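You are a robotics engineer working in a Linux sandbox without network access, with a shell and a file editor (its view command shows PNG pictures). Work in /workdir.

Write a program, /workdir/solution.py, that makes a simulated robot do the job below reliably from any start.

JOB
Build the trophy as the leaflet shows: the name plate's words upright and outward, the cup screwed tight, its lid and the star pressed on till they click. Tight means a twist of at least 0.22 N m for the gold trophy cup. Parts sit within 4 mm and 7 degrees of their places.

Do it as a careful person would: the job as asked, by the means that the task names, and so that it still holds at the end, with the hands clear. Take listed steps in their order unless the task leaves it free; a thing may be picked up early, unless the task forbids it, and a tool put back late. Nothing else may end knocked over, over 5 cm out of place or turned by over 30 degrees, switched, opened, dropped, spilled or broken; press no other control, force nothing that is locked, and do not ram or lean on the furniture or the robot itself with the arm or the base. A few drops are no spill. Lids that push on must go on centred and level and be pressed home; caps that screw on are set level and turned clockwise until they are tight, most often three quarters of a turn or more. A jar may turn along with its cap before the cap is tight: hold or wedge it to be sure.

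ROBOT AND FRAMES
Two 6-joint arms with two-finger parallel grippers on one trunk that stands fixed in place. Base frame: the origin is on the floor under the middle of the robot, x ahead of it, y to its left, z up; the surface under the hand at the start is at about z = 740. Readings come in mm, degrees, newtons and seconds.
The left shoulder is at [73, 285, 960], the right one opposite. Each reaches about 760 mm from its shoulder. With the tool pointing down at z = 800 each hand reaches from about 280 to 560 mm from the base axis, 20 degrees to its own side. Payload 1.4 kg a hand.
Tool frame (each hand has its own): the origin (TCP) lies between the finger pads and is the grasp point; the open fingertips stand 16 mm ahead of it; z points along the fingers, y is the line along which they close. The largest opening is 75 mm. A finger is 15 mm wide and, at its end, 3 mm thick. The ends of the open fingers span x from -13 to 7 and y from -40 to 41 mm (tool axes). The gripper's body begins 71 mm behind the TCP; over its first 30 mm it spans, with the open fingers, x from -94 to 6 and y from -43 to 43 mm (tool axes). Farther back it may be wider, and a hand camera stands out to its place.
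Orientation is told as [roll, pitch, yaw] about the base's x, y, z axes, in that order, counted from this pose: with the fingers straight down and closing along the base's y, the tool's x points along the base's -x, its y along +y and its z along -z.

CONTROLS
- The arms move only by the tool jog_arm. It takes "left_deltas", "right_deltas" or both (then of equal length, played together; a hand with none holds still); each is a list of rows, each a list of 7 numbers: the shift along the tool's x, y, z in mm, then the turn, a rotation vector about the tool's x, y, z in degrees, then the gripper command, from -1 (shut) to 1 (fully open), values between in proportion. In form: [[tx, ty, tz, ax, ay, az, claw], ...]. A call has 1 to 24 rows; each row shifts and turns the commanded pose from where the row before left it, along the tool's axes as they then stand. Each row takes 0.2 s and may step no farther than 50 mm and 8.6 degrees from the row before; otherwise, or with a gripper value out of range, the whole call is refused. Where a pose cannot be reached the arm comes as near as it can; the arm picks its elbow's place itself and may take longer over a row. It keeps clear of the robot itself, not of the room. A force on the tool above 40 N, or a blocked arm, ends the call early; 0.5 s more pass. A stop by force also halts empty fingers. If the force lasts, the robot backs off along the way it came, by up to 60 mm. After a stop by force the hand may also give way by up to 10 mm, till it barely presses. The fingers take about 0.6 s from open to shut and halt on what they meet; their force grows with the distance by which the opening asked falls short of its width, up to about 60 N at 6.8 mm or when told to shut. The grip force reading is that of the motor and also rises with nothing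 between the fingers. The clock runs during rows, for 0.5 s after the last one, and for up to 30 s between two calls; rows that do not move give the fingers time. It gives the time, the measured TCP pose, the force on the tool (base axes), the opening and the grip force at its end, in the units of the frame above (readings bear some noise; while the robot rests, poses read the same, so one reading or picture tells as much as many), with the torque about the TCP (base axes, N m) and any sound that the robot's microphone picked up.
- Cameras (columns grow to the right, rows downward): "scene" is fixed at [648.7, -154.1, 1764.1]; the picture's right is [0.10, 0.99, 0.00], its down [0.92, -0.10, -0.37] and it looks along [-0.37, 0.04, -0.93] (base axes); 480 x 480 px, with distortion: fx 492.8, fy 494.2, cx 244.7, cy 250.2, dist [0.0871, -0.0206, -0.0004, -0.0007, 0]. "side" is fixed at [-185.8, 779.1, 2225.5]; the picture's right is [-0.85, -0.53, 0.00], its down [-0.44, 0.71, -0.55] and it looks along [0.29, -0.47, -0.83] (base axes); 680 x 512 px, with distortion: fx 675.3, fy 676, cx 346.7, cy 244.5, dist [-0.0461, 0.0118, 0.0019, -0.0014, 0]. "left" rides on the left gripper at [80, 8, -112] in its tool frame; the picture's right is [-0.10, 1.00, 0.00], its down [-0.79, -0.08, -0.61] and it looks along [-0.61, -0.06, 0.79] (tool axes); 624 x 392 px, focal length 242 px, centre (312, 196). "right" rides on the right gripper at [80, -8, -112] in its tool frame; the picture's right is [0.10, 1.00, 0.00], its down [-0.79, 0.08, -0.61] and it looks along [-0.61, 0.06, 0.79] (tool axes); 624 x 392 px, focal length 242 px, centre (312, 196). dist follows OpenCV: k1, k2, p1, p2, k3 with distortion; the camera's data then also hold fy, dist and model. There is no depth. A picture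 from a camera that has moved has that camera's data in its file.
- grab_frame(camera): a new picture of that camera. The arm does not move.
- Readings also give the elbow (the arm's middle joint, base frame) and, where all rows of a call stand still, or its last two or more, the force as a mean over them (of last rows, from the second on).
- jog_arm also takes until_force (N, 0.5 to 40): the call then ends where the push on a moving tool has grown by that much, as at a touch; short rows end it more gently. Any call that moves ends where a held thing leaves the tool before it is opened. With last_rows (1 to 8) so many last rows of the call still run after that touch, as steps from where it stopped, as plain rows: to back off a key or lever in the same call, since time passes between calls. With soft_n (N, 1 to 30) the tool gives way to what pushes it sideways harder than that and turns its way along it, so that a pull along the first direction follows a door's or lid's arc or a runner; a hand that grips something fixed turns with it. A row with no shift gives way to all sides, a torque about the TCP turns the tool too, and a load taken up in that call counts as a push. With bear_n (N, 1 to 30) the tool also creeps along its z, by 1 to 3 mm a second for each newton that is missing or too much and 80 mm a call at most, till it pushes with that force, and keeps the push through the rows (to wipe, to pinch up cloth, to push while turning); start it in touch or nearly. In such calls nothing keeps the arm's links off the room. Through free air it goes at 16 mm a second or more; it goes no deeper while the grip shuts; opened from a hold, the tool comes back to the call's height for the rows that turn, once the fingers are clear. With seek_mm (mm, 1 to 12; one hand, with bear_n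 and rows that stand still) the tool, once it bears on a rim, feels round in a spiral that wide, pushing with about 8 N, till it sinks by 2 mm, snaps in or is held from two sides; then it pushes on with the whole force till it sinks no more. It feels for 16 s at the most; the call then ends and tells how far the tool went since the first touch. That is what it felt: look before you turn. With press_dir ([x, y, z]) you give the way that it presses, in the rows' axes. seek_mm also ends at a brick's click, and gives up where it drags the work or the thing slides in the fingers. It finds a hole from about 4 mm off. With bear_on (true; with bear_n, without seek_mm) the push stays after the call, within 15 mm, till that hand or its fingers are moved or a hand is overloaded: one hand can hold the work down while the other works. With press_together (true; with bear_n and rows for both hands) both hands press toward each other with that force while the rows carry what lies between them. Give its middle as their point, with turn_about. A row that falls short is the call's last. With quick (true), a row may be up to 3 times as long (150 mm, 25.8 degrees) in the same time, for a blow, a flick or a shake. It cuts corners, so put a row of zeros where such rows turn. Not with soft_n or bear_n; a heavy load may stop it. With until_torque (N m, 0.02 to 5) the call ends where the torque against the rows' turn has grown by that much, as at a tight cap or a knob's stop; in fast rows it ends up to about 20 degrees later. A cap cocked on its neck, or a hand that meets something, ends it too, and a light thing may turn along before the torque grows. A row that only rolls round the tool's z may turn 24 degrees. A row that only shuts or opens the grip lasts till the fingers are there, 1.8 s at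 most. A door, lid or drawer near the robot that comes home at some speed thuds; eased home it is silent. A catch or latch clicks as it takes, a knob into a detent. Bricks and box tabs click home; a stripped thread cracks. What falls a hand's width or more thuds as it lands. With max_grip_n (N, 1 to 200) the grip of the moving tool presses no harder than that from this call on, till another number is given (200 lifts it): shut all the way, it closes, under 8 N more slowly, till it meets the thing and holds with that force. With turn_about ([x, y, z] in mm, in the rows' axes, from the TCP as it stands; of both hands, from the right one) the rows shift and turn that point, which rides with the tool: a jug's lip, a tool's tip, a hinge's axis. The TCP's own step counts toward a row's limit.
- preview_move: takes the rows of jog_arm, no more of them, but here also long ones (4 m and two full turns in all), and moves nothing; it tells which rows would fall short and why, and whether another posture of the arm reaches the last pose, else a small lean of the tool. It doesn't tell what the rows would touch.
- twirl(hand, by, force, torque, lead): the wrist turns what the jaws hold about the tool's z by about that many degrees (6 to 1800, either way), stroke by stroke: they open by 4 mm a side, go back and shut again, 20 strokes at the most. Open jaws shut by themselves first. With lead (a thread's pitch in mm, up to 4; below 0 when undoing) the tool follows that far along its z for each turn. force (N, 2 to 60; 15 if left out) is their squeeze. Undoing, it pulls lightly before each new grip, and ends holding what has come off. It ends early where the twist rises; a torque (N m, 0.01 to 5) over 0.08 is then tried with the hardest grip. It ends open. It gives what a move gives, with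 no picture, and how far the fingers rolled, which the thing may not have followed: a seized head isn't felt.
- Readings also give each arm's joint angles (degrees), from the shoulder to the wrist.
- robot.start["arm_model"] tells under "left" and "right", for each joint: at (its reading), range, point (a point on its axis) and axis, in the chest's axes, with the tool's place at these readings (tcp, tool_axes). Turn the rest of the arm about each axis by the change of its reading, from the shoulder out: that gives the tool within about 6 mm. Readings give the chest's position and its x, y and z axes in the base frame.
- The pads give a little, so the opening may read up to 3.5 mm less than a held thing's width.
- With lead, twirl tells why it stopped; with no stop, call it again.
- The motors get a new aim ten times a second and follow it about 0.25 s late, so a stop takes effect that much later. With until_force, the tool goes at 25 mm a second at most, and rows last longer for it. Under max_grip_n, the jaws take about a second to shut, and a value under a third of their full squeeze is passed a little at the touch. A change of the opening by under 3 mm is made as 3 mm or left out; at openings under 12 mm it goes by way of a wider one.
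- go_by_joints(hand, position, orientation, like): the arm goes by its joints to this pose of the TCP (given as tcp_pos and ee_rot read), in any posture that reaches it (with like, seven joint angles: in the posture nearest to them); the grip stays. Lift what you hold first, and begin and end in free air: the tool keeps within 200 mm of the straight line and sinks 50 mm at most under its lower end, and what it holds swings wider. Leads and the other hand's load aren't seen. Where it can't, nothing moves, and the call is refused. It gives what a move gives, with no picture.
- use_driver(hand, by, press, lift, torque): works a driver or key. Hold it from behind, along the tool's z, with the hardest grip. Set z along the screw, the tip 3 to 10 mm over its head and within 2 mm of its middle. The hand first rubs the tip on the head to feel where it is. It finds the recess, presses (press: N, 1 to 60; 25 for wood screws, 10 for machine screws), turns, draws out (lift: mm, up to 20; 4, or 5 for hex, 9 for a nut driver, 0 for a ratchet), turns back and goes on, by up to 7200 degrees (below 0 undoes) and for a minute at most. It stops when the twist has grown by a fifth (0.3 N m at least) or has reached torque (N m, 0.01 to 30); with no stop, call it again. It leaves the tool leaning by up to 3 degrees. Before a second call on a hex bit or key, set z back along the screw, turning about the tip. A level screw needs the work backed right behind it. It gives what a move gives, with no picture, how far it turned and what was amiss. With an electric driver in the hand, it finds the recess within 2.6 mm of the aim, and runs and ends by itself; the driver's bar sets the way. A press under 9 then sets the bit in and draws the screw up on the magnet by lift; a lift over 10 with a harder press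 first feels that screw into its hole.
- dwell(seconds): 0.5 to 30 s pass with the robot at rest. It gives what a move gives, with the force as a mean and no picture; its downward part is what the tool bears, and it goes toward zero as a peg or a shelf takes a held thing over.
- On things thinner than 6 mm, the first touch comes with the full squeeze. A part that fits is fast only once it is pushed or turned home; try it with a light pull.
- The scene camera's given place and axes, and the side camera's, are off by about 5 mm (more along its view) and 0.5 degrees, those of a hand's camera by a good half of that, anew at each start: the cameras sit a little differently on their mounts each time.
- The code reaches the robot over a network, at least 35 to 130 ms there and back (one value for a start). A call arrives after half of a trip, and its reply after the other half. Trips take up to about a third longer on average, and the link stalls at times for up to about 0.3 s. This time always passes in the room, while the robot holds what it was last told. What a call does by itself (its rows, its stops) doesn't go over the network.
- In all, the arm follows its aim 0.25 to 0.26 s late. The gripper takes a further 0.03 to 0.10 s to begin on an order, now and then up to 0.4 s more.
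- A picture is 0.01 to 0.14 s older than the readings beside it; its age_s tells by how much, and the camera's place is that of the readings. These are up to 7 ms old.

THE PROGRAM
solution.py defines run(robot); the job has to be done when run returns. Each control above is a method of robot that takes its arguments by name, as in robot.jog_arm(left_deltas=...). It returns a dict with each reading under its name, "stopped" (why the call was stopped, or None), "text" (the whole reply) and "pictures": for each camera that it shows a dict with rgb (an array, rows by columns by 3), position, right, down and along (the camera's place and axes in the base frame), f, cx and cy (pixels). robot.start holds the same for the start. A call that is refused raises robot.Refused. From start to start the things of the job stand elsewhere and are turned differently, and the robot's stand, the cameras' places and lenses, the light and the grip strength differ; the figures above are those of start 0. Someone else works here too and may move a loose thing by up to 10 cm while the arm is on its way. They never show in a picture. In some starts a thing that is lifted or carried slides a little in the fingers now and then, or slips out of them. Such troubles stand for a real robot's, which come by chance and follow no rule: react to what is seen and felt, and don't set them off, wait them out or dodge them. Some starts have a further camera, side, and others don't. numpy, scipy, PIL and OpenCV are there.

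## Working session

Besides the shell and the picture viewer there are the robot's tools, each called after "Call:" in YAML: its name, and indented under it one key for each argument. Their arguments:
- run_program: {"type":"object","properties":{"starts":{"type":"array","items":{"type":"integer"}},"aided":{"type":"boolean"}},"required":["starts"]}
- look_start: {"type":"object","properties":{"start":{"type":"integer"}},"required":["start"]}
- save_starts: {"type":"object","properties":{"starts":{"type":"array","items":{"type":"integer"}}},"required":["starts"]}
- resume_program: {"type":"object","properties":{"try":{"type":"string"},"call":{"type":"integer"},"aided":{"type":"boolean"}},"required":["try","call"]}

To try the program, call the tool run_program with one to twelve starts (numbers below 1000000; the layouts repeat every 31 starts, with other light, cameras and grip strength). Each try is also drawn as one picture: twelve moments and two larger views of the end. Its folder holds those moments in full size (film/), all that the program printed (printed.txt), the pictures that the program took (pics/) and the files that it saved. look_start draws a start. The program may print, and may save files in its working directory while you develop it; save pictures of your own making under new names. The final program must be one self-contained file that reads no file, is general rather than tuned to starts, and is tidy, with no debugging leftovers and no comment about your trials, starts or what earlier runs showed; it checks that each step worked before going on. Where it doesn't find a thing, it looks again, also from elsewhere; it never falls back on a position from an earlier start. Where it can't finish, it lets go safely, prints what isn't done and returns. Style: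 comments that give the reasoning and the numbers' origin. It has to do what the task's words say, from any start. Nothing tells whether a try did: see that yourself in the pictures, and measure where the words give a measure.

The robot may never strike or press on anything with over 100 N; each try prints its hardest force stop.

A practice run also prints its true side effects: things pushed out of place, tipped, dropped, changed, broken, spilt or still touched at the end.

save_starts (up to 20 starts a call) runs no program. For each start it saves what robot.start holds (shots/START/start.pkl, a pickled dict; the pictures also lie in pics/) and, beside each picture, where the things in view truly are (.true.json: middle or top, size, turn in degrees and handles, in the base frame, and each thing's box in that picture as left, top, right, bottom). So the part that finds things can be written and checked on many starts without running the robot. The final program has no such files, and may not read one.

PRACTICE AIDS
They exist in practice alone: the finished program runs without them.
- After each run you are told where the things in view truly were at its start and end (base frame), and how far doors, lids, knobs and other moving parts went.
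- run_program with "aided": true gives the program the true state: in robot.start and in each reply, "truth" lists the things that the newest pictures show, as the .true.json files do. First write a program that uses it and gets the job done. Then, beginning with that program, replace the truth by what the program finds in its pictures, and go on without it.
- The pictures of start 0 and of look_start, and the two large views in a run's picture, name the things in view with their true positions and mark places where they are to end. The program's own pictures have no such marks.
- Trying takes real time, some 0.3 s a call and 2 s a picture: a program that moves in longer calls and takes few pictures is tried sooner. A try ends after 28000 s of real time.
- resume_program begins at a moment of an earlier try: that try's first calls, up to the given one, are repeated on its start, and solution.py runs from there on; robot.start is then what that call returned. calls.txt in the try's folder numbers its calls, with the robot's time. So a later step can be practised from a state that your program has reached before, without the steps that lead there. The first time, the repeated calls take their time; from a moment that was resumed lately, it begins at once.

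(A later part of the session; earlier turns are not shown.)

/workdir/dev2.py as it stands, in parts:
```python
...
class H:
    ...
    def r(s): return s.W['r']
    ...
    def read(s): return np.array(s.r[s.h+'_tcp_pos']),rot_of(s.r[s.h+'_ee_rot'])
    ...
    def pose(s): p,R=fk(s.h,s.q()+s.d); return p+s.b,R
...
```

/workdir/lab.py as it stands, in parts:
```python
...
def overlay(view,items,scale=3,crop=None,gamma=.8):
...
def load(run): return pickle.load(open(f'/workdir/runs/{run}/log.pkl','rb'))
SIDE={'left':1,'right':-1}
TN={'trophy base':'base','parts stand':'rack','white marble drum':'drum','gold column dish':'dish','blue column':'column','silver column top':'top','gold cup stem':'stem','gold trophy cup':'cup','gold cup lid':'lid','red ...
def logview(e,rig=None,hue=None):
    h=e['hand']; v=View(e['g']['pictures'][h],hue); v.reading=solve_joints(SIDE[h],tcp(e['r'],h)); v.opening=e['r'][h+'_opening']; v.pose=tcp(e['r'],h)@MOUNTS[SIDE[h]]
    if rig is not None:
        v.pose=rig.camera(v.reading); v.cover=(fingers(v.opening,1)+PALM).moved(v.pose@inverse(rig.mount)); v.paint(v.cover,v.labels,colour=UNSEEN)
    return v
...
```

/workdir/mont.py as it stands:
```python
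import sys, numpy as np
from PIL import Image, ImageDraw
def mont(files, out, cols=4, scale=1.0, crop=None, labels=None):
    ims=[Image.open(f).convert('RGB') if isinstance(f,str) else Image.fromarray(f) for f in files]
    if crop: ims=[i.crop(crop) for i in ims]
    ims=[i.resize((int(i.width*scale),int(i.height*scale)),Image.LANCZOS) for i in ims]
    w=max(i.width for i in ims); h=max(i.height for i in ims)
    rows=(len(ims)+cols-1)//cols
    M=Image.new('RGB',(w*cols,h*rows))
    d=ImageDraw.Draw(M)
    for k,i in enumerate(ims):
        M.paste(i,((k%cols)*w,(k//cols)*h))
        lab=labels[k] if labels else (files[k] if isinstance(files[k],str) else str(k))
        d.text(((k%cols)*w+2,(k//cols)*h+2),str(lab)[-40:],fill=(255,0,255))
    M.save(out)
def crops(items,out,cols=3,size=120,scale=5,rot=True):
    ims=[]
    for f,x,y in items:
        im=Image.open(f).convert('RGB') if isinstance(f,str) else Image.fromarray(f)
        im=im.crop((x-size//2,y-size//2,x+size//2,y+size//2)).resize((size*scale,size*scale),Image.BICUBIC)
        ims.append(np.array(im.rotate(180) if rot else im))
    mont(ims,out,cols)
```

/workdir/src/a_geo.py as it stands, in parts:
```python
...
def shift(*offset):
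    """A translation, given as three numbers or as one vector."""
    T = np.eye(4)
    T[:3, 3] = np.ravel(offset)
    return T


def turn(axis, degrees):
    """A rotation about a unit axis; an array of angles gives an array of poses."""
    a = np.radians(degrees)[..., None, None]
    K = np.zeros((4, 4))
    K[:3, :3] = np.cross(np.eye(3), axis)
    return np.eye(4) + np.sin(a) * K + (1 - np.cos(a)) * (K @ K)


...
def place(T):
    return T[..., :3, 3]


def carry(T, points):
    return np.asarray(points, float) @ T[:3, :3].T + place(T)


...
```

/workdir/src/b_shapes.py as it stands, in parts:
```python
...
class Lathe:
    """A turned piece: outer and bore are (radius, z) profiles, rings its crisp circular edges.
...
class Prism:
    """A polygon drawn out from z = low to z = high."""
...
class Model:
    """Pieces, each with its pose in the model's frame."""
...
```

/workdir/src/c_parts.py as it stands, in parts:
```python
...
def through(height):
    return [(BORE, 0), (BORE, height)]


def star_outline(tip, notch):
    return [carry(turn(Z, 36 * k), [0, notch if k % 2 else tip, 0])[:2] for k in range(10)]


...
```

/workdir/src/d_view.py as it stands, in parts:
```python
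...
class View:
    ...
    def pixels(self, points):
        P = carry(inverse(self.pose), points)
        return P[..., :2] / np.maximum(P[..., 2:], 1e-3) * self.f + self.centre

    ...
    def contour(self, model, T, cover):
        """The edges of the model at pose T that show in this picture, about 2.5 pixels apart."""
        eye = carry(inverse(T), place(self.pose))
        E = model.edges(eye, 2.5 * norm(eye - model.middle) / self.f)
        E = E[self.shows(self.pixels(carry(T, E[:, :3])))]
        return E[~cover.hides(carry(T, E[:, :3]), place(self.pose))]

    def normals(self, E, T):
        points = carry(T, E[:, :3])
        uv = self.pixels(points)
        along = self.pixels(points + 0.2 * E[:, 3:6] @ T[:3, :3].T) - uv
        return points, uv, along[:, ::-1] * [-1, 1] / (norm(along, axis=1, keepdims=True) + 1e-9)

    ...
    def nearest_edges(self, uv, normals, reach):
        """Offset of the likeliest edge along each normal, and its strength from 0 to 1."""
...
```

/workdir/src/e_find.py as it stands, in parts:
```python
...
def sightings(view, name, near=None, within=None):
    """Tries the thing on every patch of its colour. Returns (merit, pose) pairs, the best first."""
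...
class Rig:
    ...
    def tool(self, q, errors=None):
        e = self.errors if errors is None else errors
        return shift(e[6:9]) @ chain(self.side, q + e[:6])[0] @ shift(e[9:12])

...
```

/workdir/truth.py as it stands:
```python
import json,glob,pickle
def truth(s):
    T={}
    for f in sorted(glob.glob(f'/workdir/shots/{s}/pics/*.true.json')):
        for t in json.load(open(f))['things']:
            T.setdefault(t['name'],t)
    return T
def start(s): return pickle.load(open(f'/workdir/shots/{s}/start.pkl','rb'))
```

View /workdir/tmp/a.png

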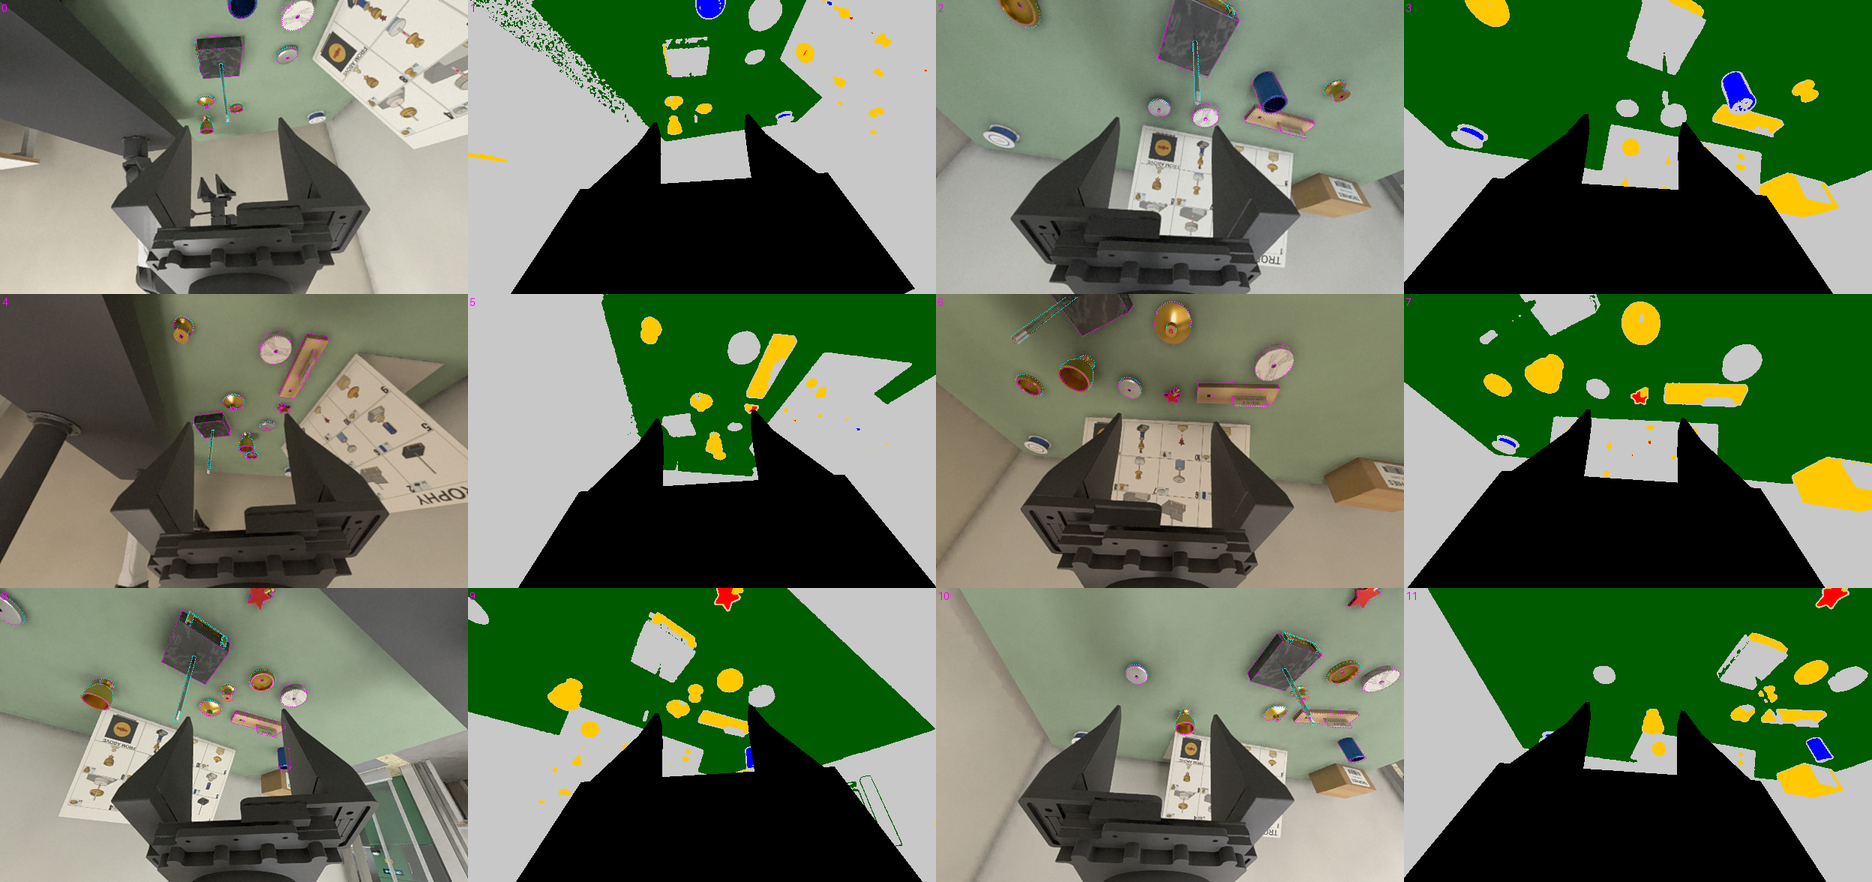

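View /workdir/tmp/b.png

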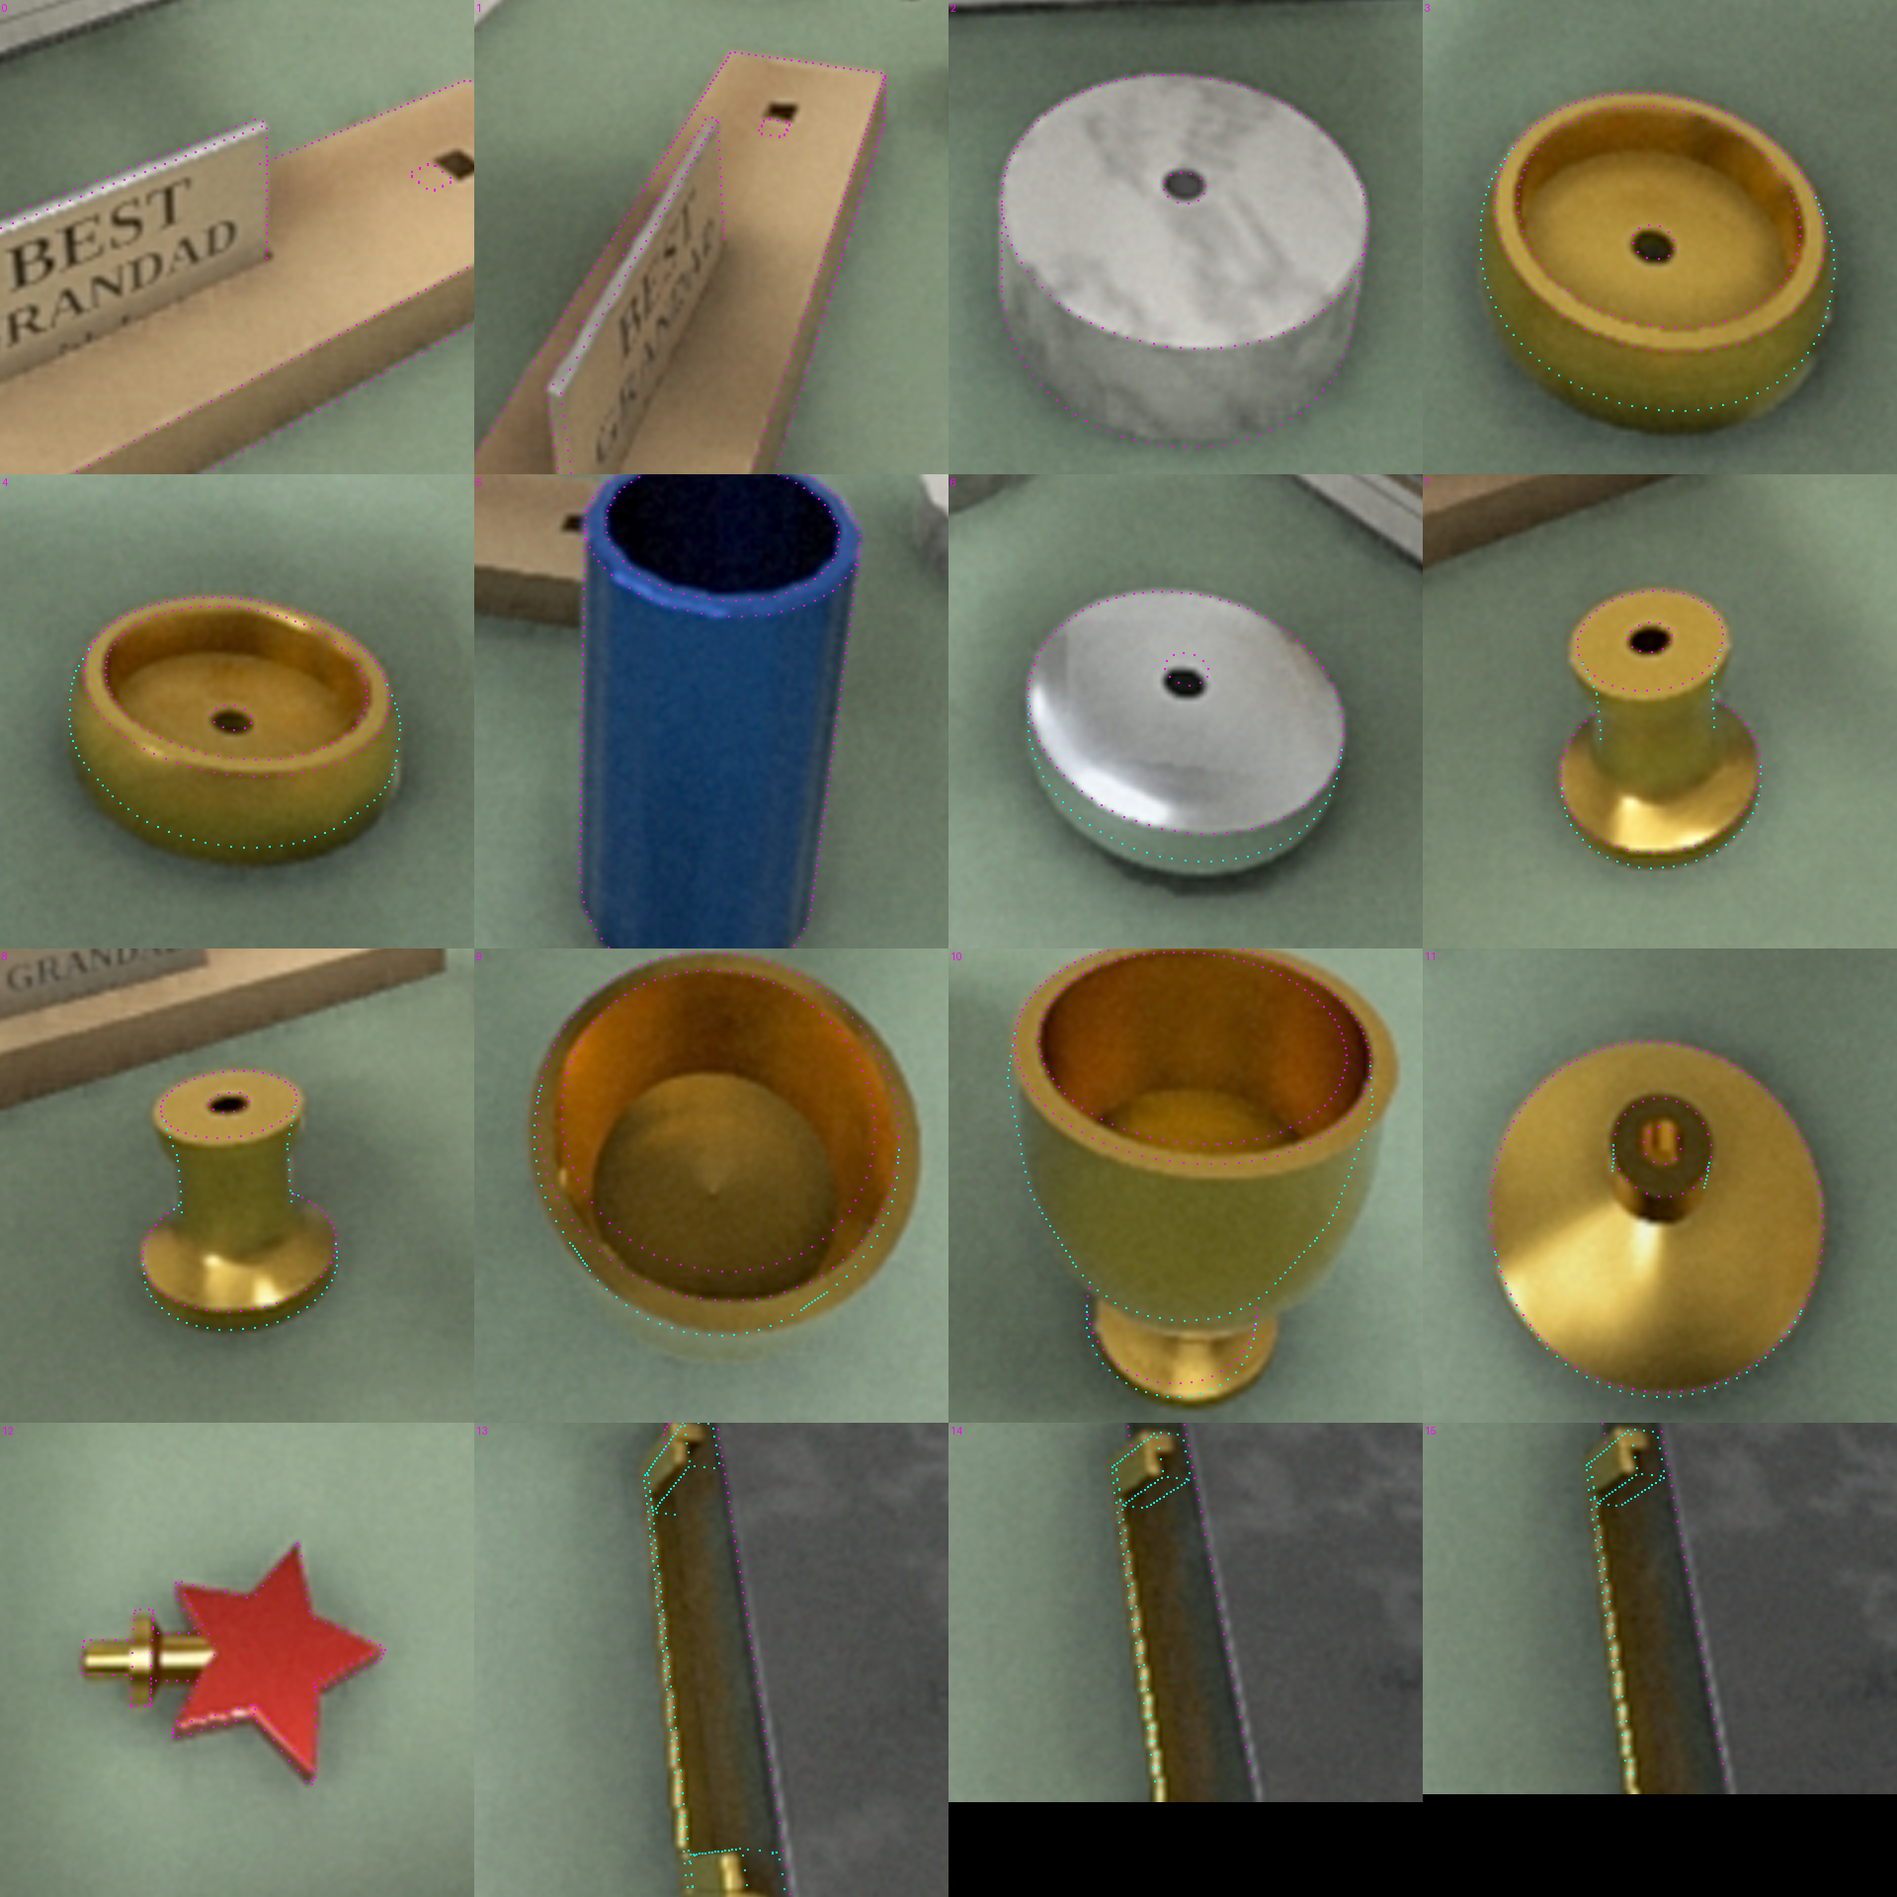

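```bash
cd /workdir; cat >> lab.py <<'E'
def getcal(s):
    cal,poses=pickle.load(open(f'/workdir/tmp/cal{s}.pkl','rb')); rigs={}
    for s,e,m,hue in cal: r=Rig(s); r.errors[:len(e)]=e; r.mount,r.hue=m,hue; rigs[s]=r
    return rigs,poses
E
cat > tmp/t3.py <<'E'
exec(open('/workdir/lab.py').read())
rigs,poses=getcal(0)
B={'dish':(lambda p:Model(Lathe(GOLD,[(p[0],0),(27,p[1]),(27,p[2]),(p[3],12)],through(p[4])+[(p[5],p[4]+.01),(p[5],12)],[(p[3],12),(p[5],12),(p[6],p[4]),(p[5],p[4]+.01)],.5)),[26.5,2,8,25,4,21.5,3.3]),
'top':(lambda p:Model(Lathe(GREY,[(p[0],0),(p[0],p[1]),(24,p[1]+.01),(24,p[2]),(p[3],16)],through(16),[(24,p[2]),(p[4],16)],.5)),[16.5,6,13.5,18,3.3]),
'stem':(lambda p:Model(Lathe(GOLD,[(16,0),(16,p[0]),(p[1],p[2]),(p[1],p[3]),(p[4],28)],through(28),[(16,p[0]),(p[4],28),(p[5],28)],.5)),[3,9,9,22,12,3.3]),
'cup':(lambda p:Model(Lathe(GOLD,[(p[0],0),(p[0],p[1]),(7,8),(7,p[2]),(p[3],22),(p[4],30),(p[5],42),(27.5,58)],[(p[7],p[8]),(p[6],58)],[(p[0],p[1]),(27.5,58),(p[6],58),(p[7],p[8])],.3)),[14.5,3,14,19,24,26,23.5,20,30]),
'lid':(lambda p:Model(Lathe(GOLD,[(22.5,0),(22.5,p[0]),(28,p[0]+.01),(28,p[1]),(p[2],p[3]),(p[2],30)],[(p[4],20),(p[4],30)],[(28,p[1]),(p[2],30),(p[4],30),(p[2],p[3])],.5)),[6,9,7.5,20,2.8]),
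'column':(lambda p:Model(Lathe(BLUE,[(p[0],0),(p[0],70)],[(p[1],0),(p[1],70)],[(p[0],70),(p[1],70)])),[20,17]),
'drum':(lambda p:Model(Lathe(GREY,[(28,0),(28,p[0])],[(p[1],0),(p[1],p[0])],[(28,p[0]),(p[1],p[0])])),[18,3.3]),
'star':(lambda p:Model((Prism(RED,star_outline(p[0],p[1]),-p[2],p[2]),shift(0,0,49-p[0])@turn(X,90)),Lathe(GOLD,[(p[3],0),(p[3],p[4]),(7,p[4]+.01),(7,p[5]),(p[6],p[5]+.01),(p[6],21)],(),[(7,p[4]+.01),(7,p[5])])),[19,8.5,2.5,2.5,8,11,2.7])}
V={n:[] for n in B}
for e in load('026_start0')['log']:
    n=TN.get(e['tag'])
    if n in B: rig=rigs[SIDE[e['hand']]]; V[n].append([logview(e,rig,rig.hue),poses[n],TURNED if n in SYMMETRY else STANDING])
H={'drum':757,'dish':755,'column':797,'top':759,'stem':768,'cup':792,'lid':775}
for run in('014','015','019'):
    seen={}
    for e in load(run+'_start0')['log']:
        n=TN.get(e['tag'])
        if n in B and e['hand'] in SIDE and e['r'][e['hand']+'_opening']<70:
            seen[n]=seen.get(n,0)+1
            if seen[n]==3:
                rig=rigs[SIDE[e['hand']]]; v=logview(e,rig,rig.hue); V[n].append([v,shift(place(rig.tool(v.reading))-(H[n]-740)*Z),(5,5,5,2,2,2)])
L=[e for e in load('023_start0')['log'] if e['hand']=='left']
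for i in (0,2):
    e=[e for e in L if e['r']['left_opening']<70][i]; rig=rigs[1]; v=logview(e,rig,rig.hue); s=sightings(v,'star')
    if s: V['star'].append([v,s[0][1],(5,5,5,2,2,10)])
ims=[]
for n in sys.argv[1:]:
    make,p=B[n]; p=np.array(p,float)
    for e in V[n]: e[1]=e[0].fit(make(p),e[1],e[2],16).pose
    def cost(p):
        m=make(p); c=[]
        for e in V[n]:
            v=e[0]; T=v.fit(m,e[1],e[2]).pose; E=v.contour(m,T,v.cover); _,uv,nn=v.normals(E,T); o,w=v.nearest_edges(uv,nn,2.5); c.append(np.average(np.log(1+(o/.5)**2),weights=w+1e-9))
        return np.mean(c)
    best=cost(p)
    for st in (1,.5,.5,.25,.25,.12):
        for k in range(len(p)):
            for s in(1,-1):
                q=p.copy(); q[k]+=s*st; c=cost(q)
                if c<best-.002: best,p=c,q; break
    F=[e[0].fit(make(p),e[1],e[2]) for e in V[n]]; print(n,p,round(best,2),[round(float(f.support),2) for f in F],[round(float(f.pose[2,3]),1) for f in F])
    for e,f in [list(zip(V[n],F))[k] for k in(0,len(F)//2,-1)]: ims.append(overlay(e[0],[(make(p),f.pose)],3,(*e[0].pixels(carry(f.pose,make(p).middle)),55))[::-1,::-1].copy())
mont(ims,f'tmp/{sys.argv[1]}.png',6,1)
E
export OMP_NUM_THREADS=1 OPENBLAS_NUM_THREADS=1; time (python tmp/t3.py dish top stem drum & python tmp/t3.py cup lid column star; wait); python -c "
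from mont import *
mont(['tmp/dish.png','tmp/cup.png'],'tmp/a.png',1,1)"
```

```text
cup [14.25  2.5  14.   19.75 24.5  26.5  24.   20.5  31.75] 0.8 [0.5, 0.83, 0.85] [734.8, 744.4, 934.5]
lid [ 6.5   9.    7.88 19.    3.42] 0.44 [0.88, 0.81] [743.1, 970.4]
column [19.75 17.12] 0.57 [0.65, 0.78, 0.71, 0.88, 0.87] [741.8, 741.7, 743.3, 919.6, 930.2]
star [19.   9.5  3.   0.5  8.  11.   3.7] 0.59 [0.74, 0.75, 0.8] [752.1, 750.8, 749.2]
dish [28.25  2.25  6.5  25.37  6.25 22.5   1.55] 0.77 [0.59, 0.75, 0.81, 0.7, 0.73, 0.58, 0.58] [734.0, 739.2, 738.7, 738.8, 740.5, 920.7, 932.3]
top [16.5  6.  13.5 18.   3.3] 0.31 [0.9, 0.82, 0.84] [740.4, 917.5, 931.3]
stem [ 3.75  9.    9.13 24.12 12.    3.05] 0.32 [0.83, 0.91, 0.9, 0.88, 0.93, 0.87, 0.88] [742.4, 743.0, 742.6, 742.5, 742.7, 919.3, 933.4]
drum [16.63  3.05] 0.27 [0.87, 0.86, 0.84, 0.85] [741.7, 741.8, 919.8, 934.7]
real	0m44.389s
user	1m16.449s
sys	0m1.087s
```

View /workdir/tmp/a.png

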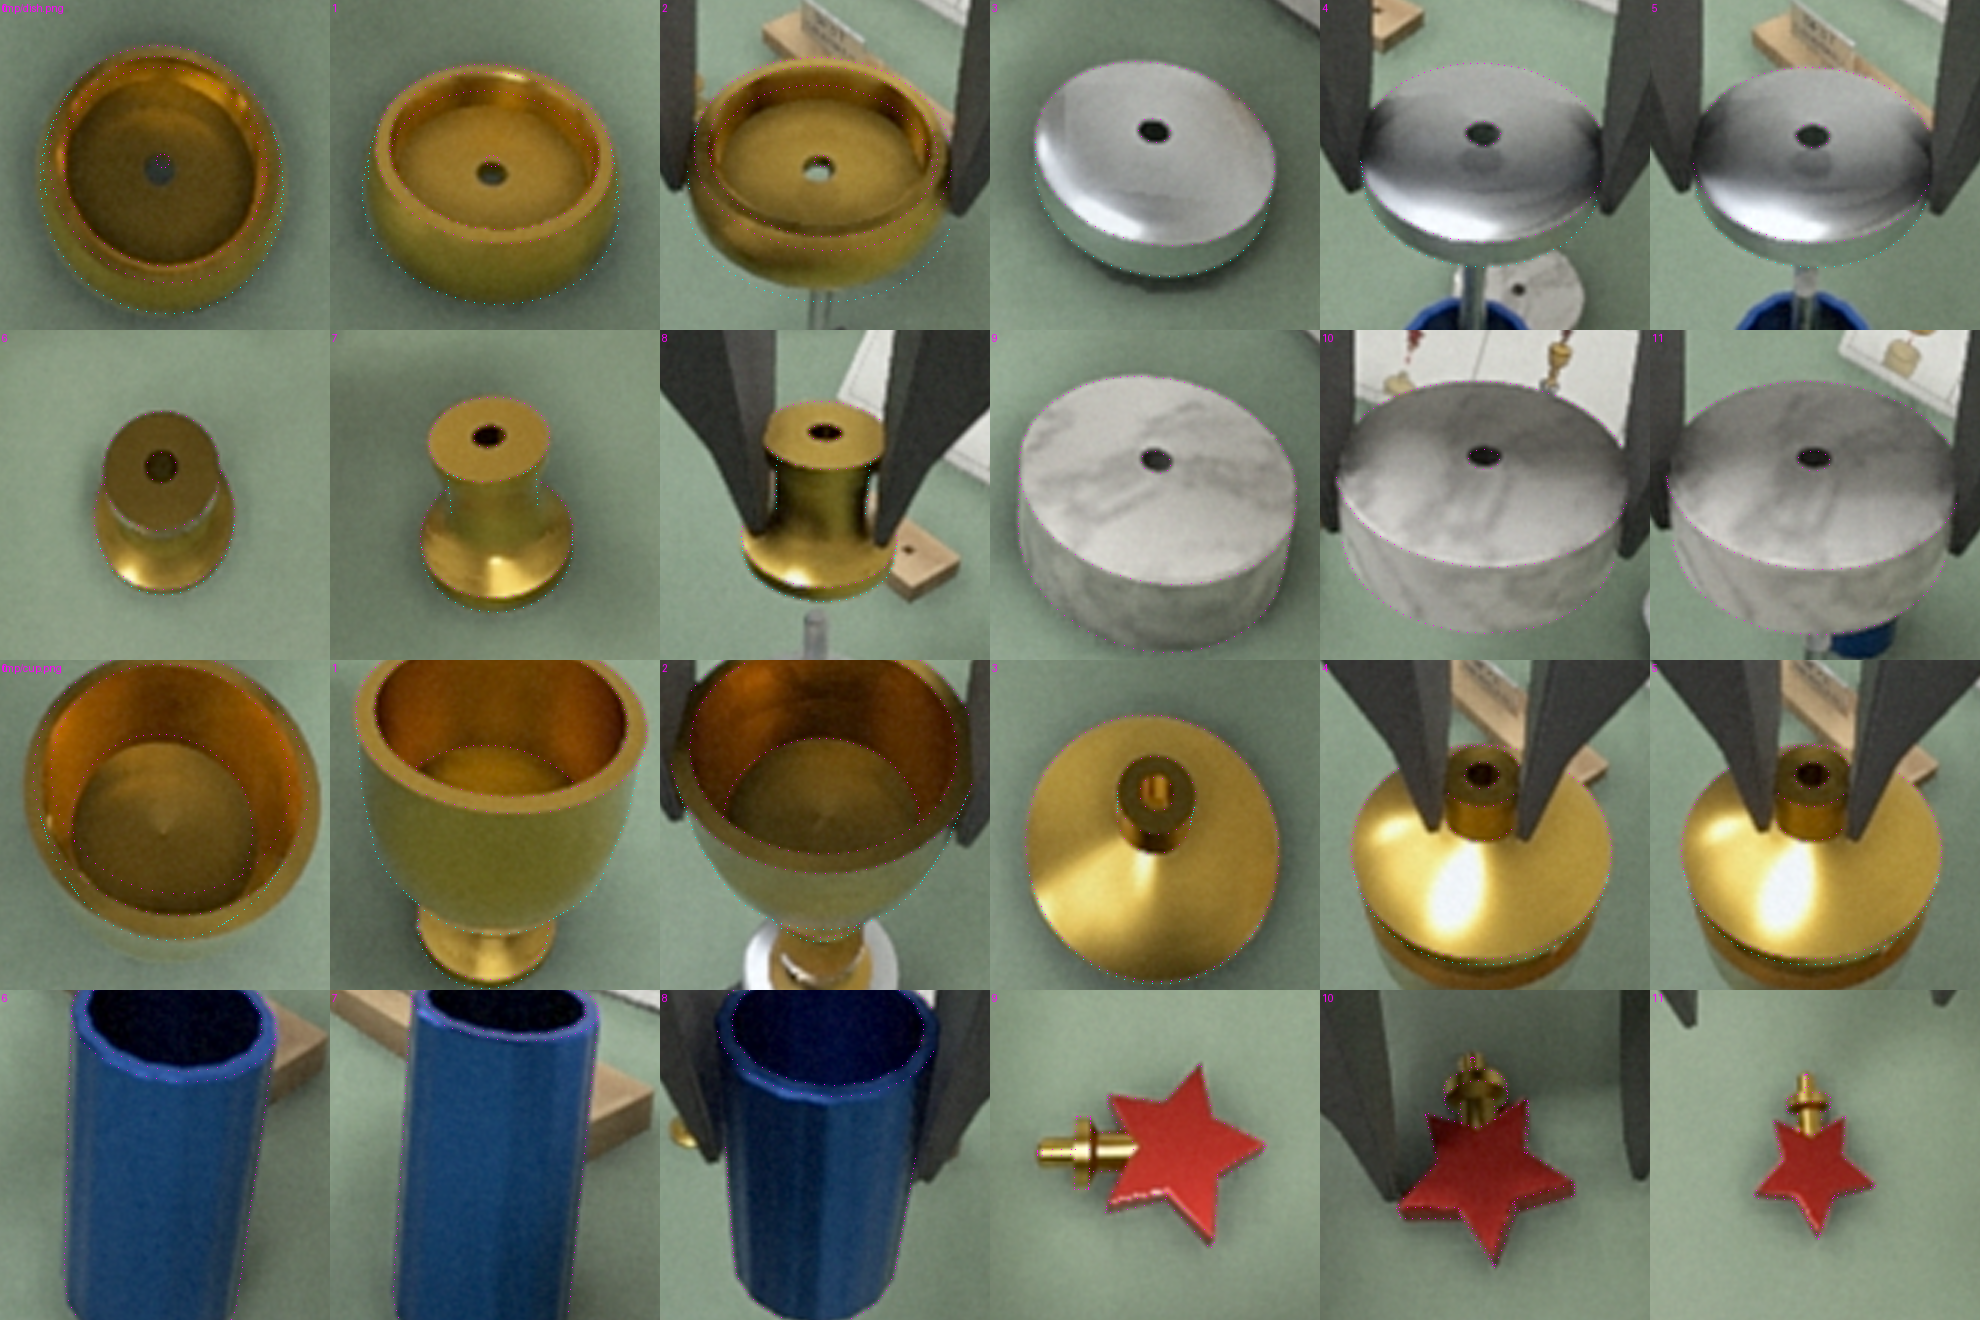

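```bash
cd /workdir; python - <<'E'
s=open('tmp/t3.py').read()
s=s.replace("[26.5,2,8,25,4,21.5,3.3]","[27,.5,4,23.5,4,20.5,3.3]").replace("[14.5,3,14,19,24,26,23.5,20,30]","[14,2.5,14,19.75,24.5,26.5,23.75,20.5,31.75]")
s=s.replace("Lathe(GREY,[(28,0),(28,p[0])],[(p[1],0),(p[1],p[0])],[(28,p[0]),(p[1],p[0])])),[18,3.3])","Lathe(GREY,[(p[4],0),(28,1.5),(28,p[3]),(p[2],p[0])],[(p[1],0),(p[1],p[0])],[(p[2],p[0]),(p[1],p[0])])),[18,3.3,27.5,17,27])")
s=s.replace("    for e in V[n]: e[1]=e[0].fit(make(p),e[1],e[2],16).pose","    for e in V[n]: e[1]=max((e[0].fit(make(p),shift(0,0,d)@e[1],e[2],16) for d in(-5,0,5)),key=lambda f:f.support).pose")
open('tmp/t3.py','w').write(s)
E
export OMP_NUM_THREADS=1 OPENBLAS_NUM_THREADS=1; time (python tmp/t3.py dish drum & python tmp/t3.py cup; wait); python -c "
from mont import *
mont(['tmp/dish.png','tmp/cup.png'],'tmp/a.png',1,1)"
```

```text
cup [14.25  2.5  14.   19.75 24.   26.5  24.   19.5  32.5 ] 0.44 [0.86, 0.83, 0.86] [744.3, 744.4, 934.6]
dish [28.75  2.    3.75 24.    2.5  21.    3.42] 0.72 [0.55, 0.74, 0.73, 0.64, 0.71, 0.74, 0.73] [737.1, 745.4, 745.1, 745.2, 745.4, 923.2, 936.3]
drum [17.75  3.05 28.   18.   27.25] 0.29 [0.87, 0.86, 0.83, 0.84] [740.7, 740.7, 918.8, 933.8]
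real	0m33.287s
user	0m49.361s
sys	0m0.811s
```

View /workdir/tmp/a.png

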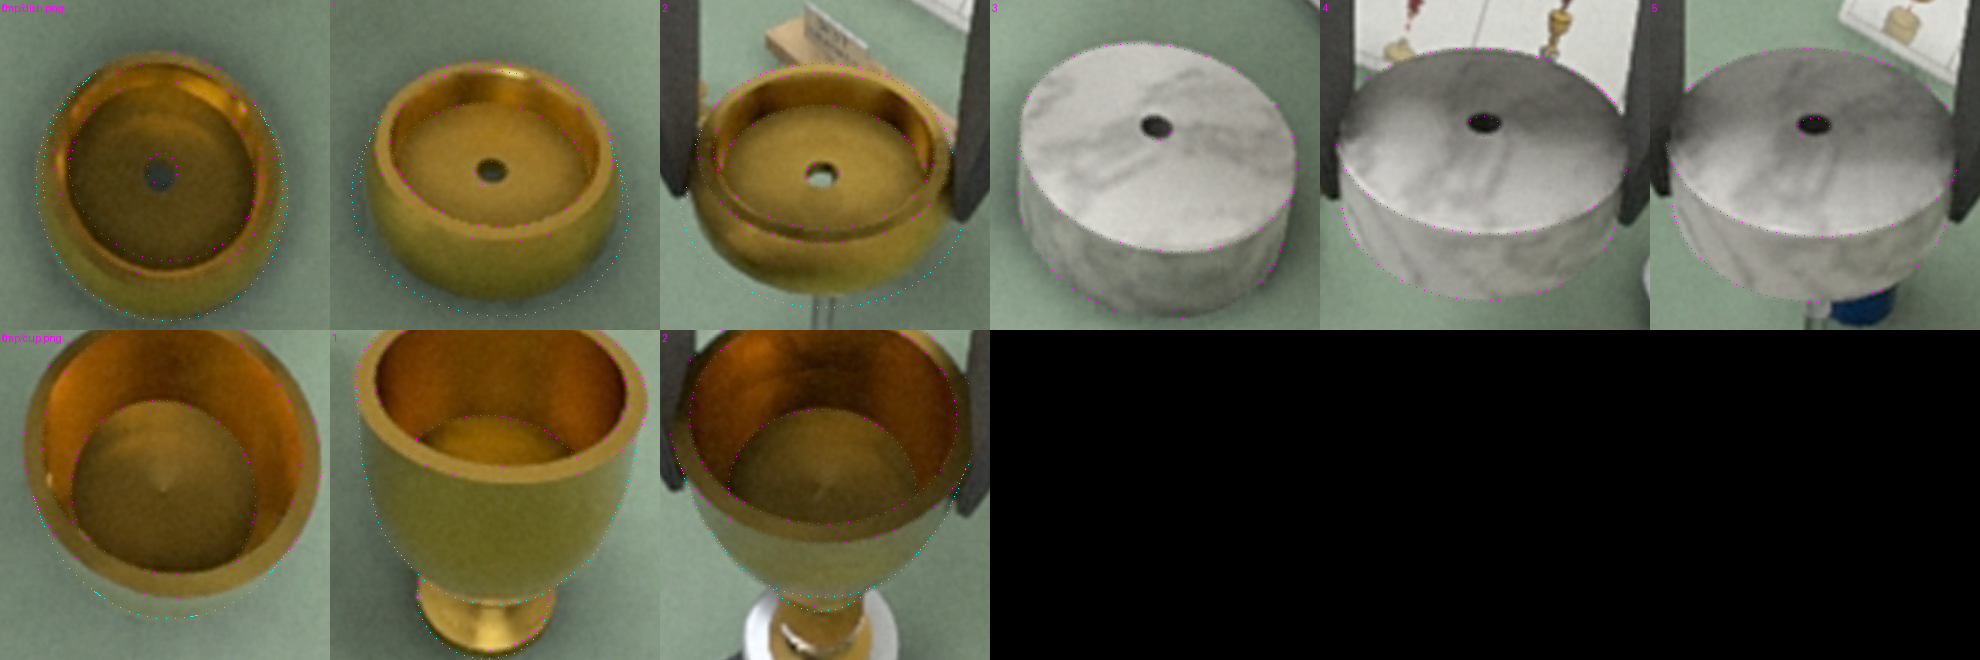

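```bash
cd /workdir; python - <<'E'
s=open('tmp/t3.py').read()
s=s.replace("[27,.5,4,23.5,4,20.5,3.3]","[26.5,1,5,25,3,21.8,3.3]")
s=s.replace("c.append(np.average(np.log(1+(o/.5)**2),weights=w+1e-9))","c.append(1-np.mean(np.minimum(2*w,1)*np.exp(-(o/.8)**2)))").replace("best-.002","best-.001")
open('tmp/t3.py','w').write(s)
E
export OMP_NUM_THREADS=1 OPENBLAS_NUM_THREADS=1; time (python tmp/t3.py dish & python tmp/t3.py star lid; wait); python -c "
from mont import *
mont(['tmp/dish.png','tmp/star.png'],'tmp/a.png',1,1)"
```

```text
star [18.75  9.5   3.25  0.75  7.75 11.    3.7 ] 0.26 [0.76, 0.76, 0.81] [751.1, 750.6, 747.6]
lid [ 5.75  8.75  7.88 18.38  3.3 ] 0.18 [0.88, 0.87] [743.3, 970.5]
dish [27.13  0.75  5.5  24.75  1.5  22.05  2.55] 0.31 [0.7, 0.85, 0.87, 0.76, 0.78, 0.62, 0.64] [739.7, 741.8, 741.2, 741.4, 742.7, 920.8, 933.9]
real	0m27.577s
user	0m41.886s
sys	0m0.723s
```

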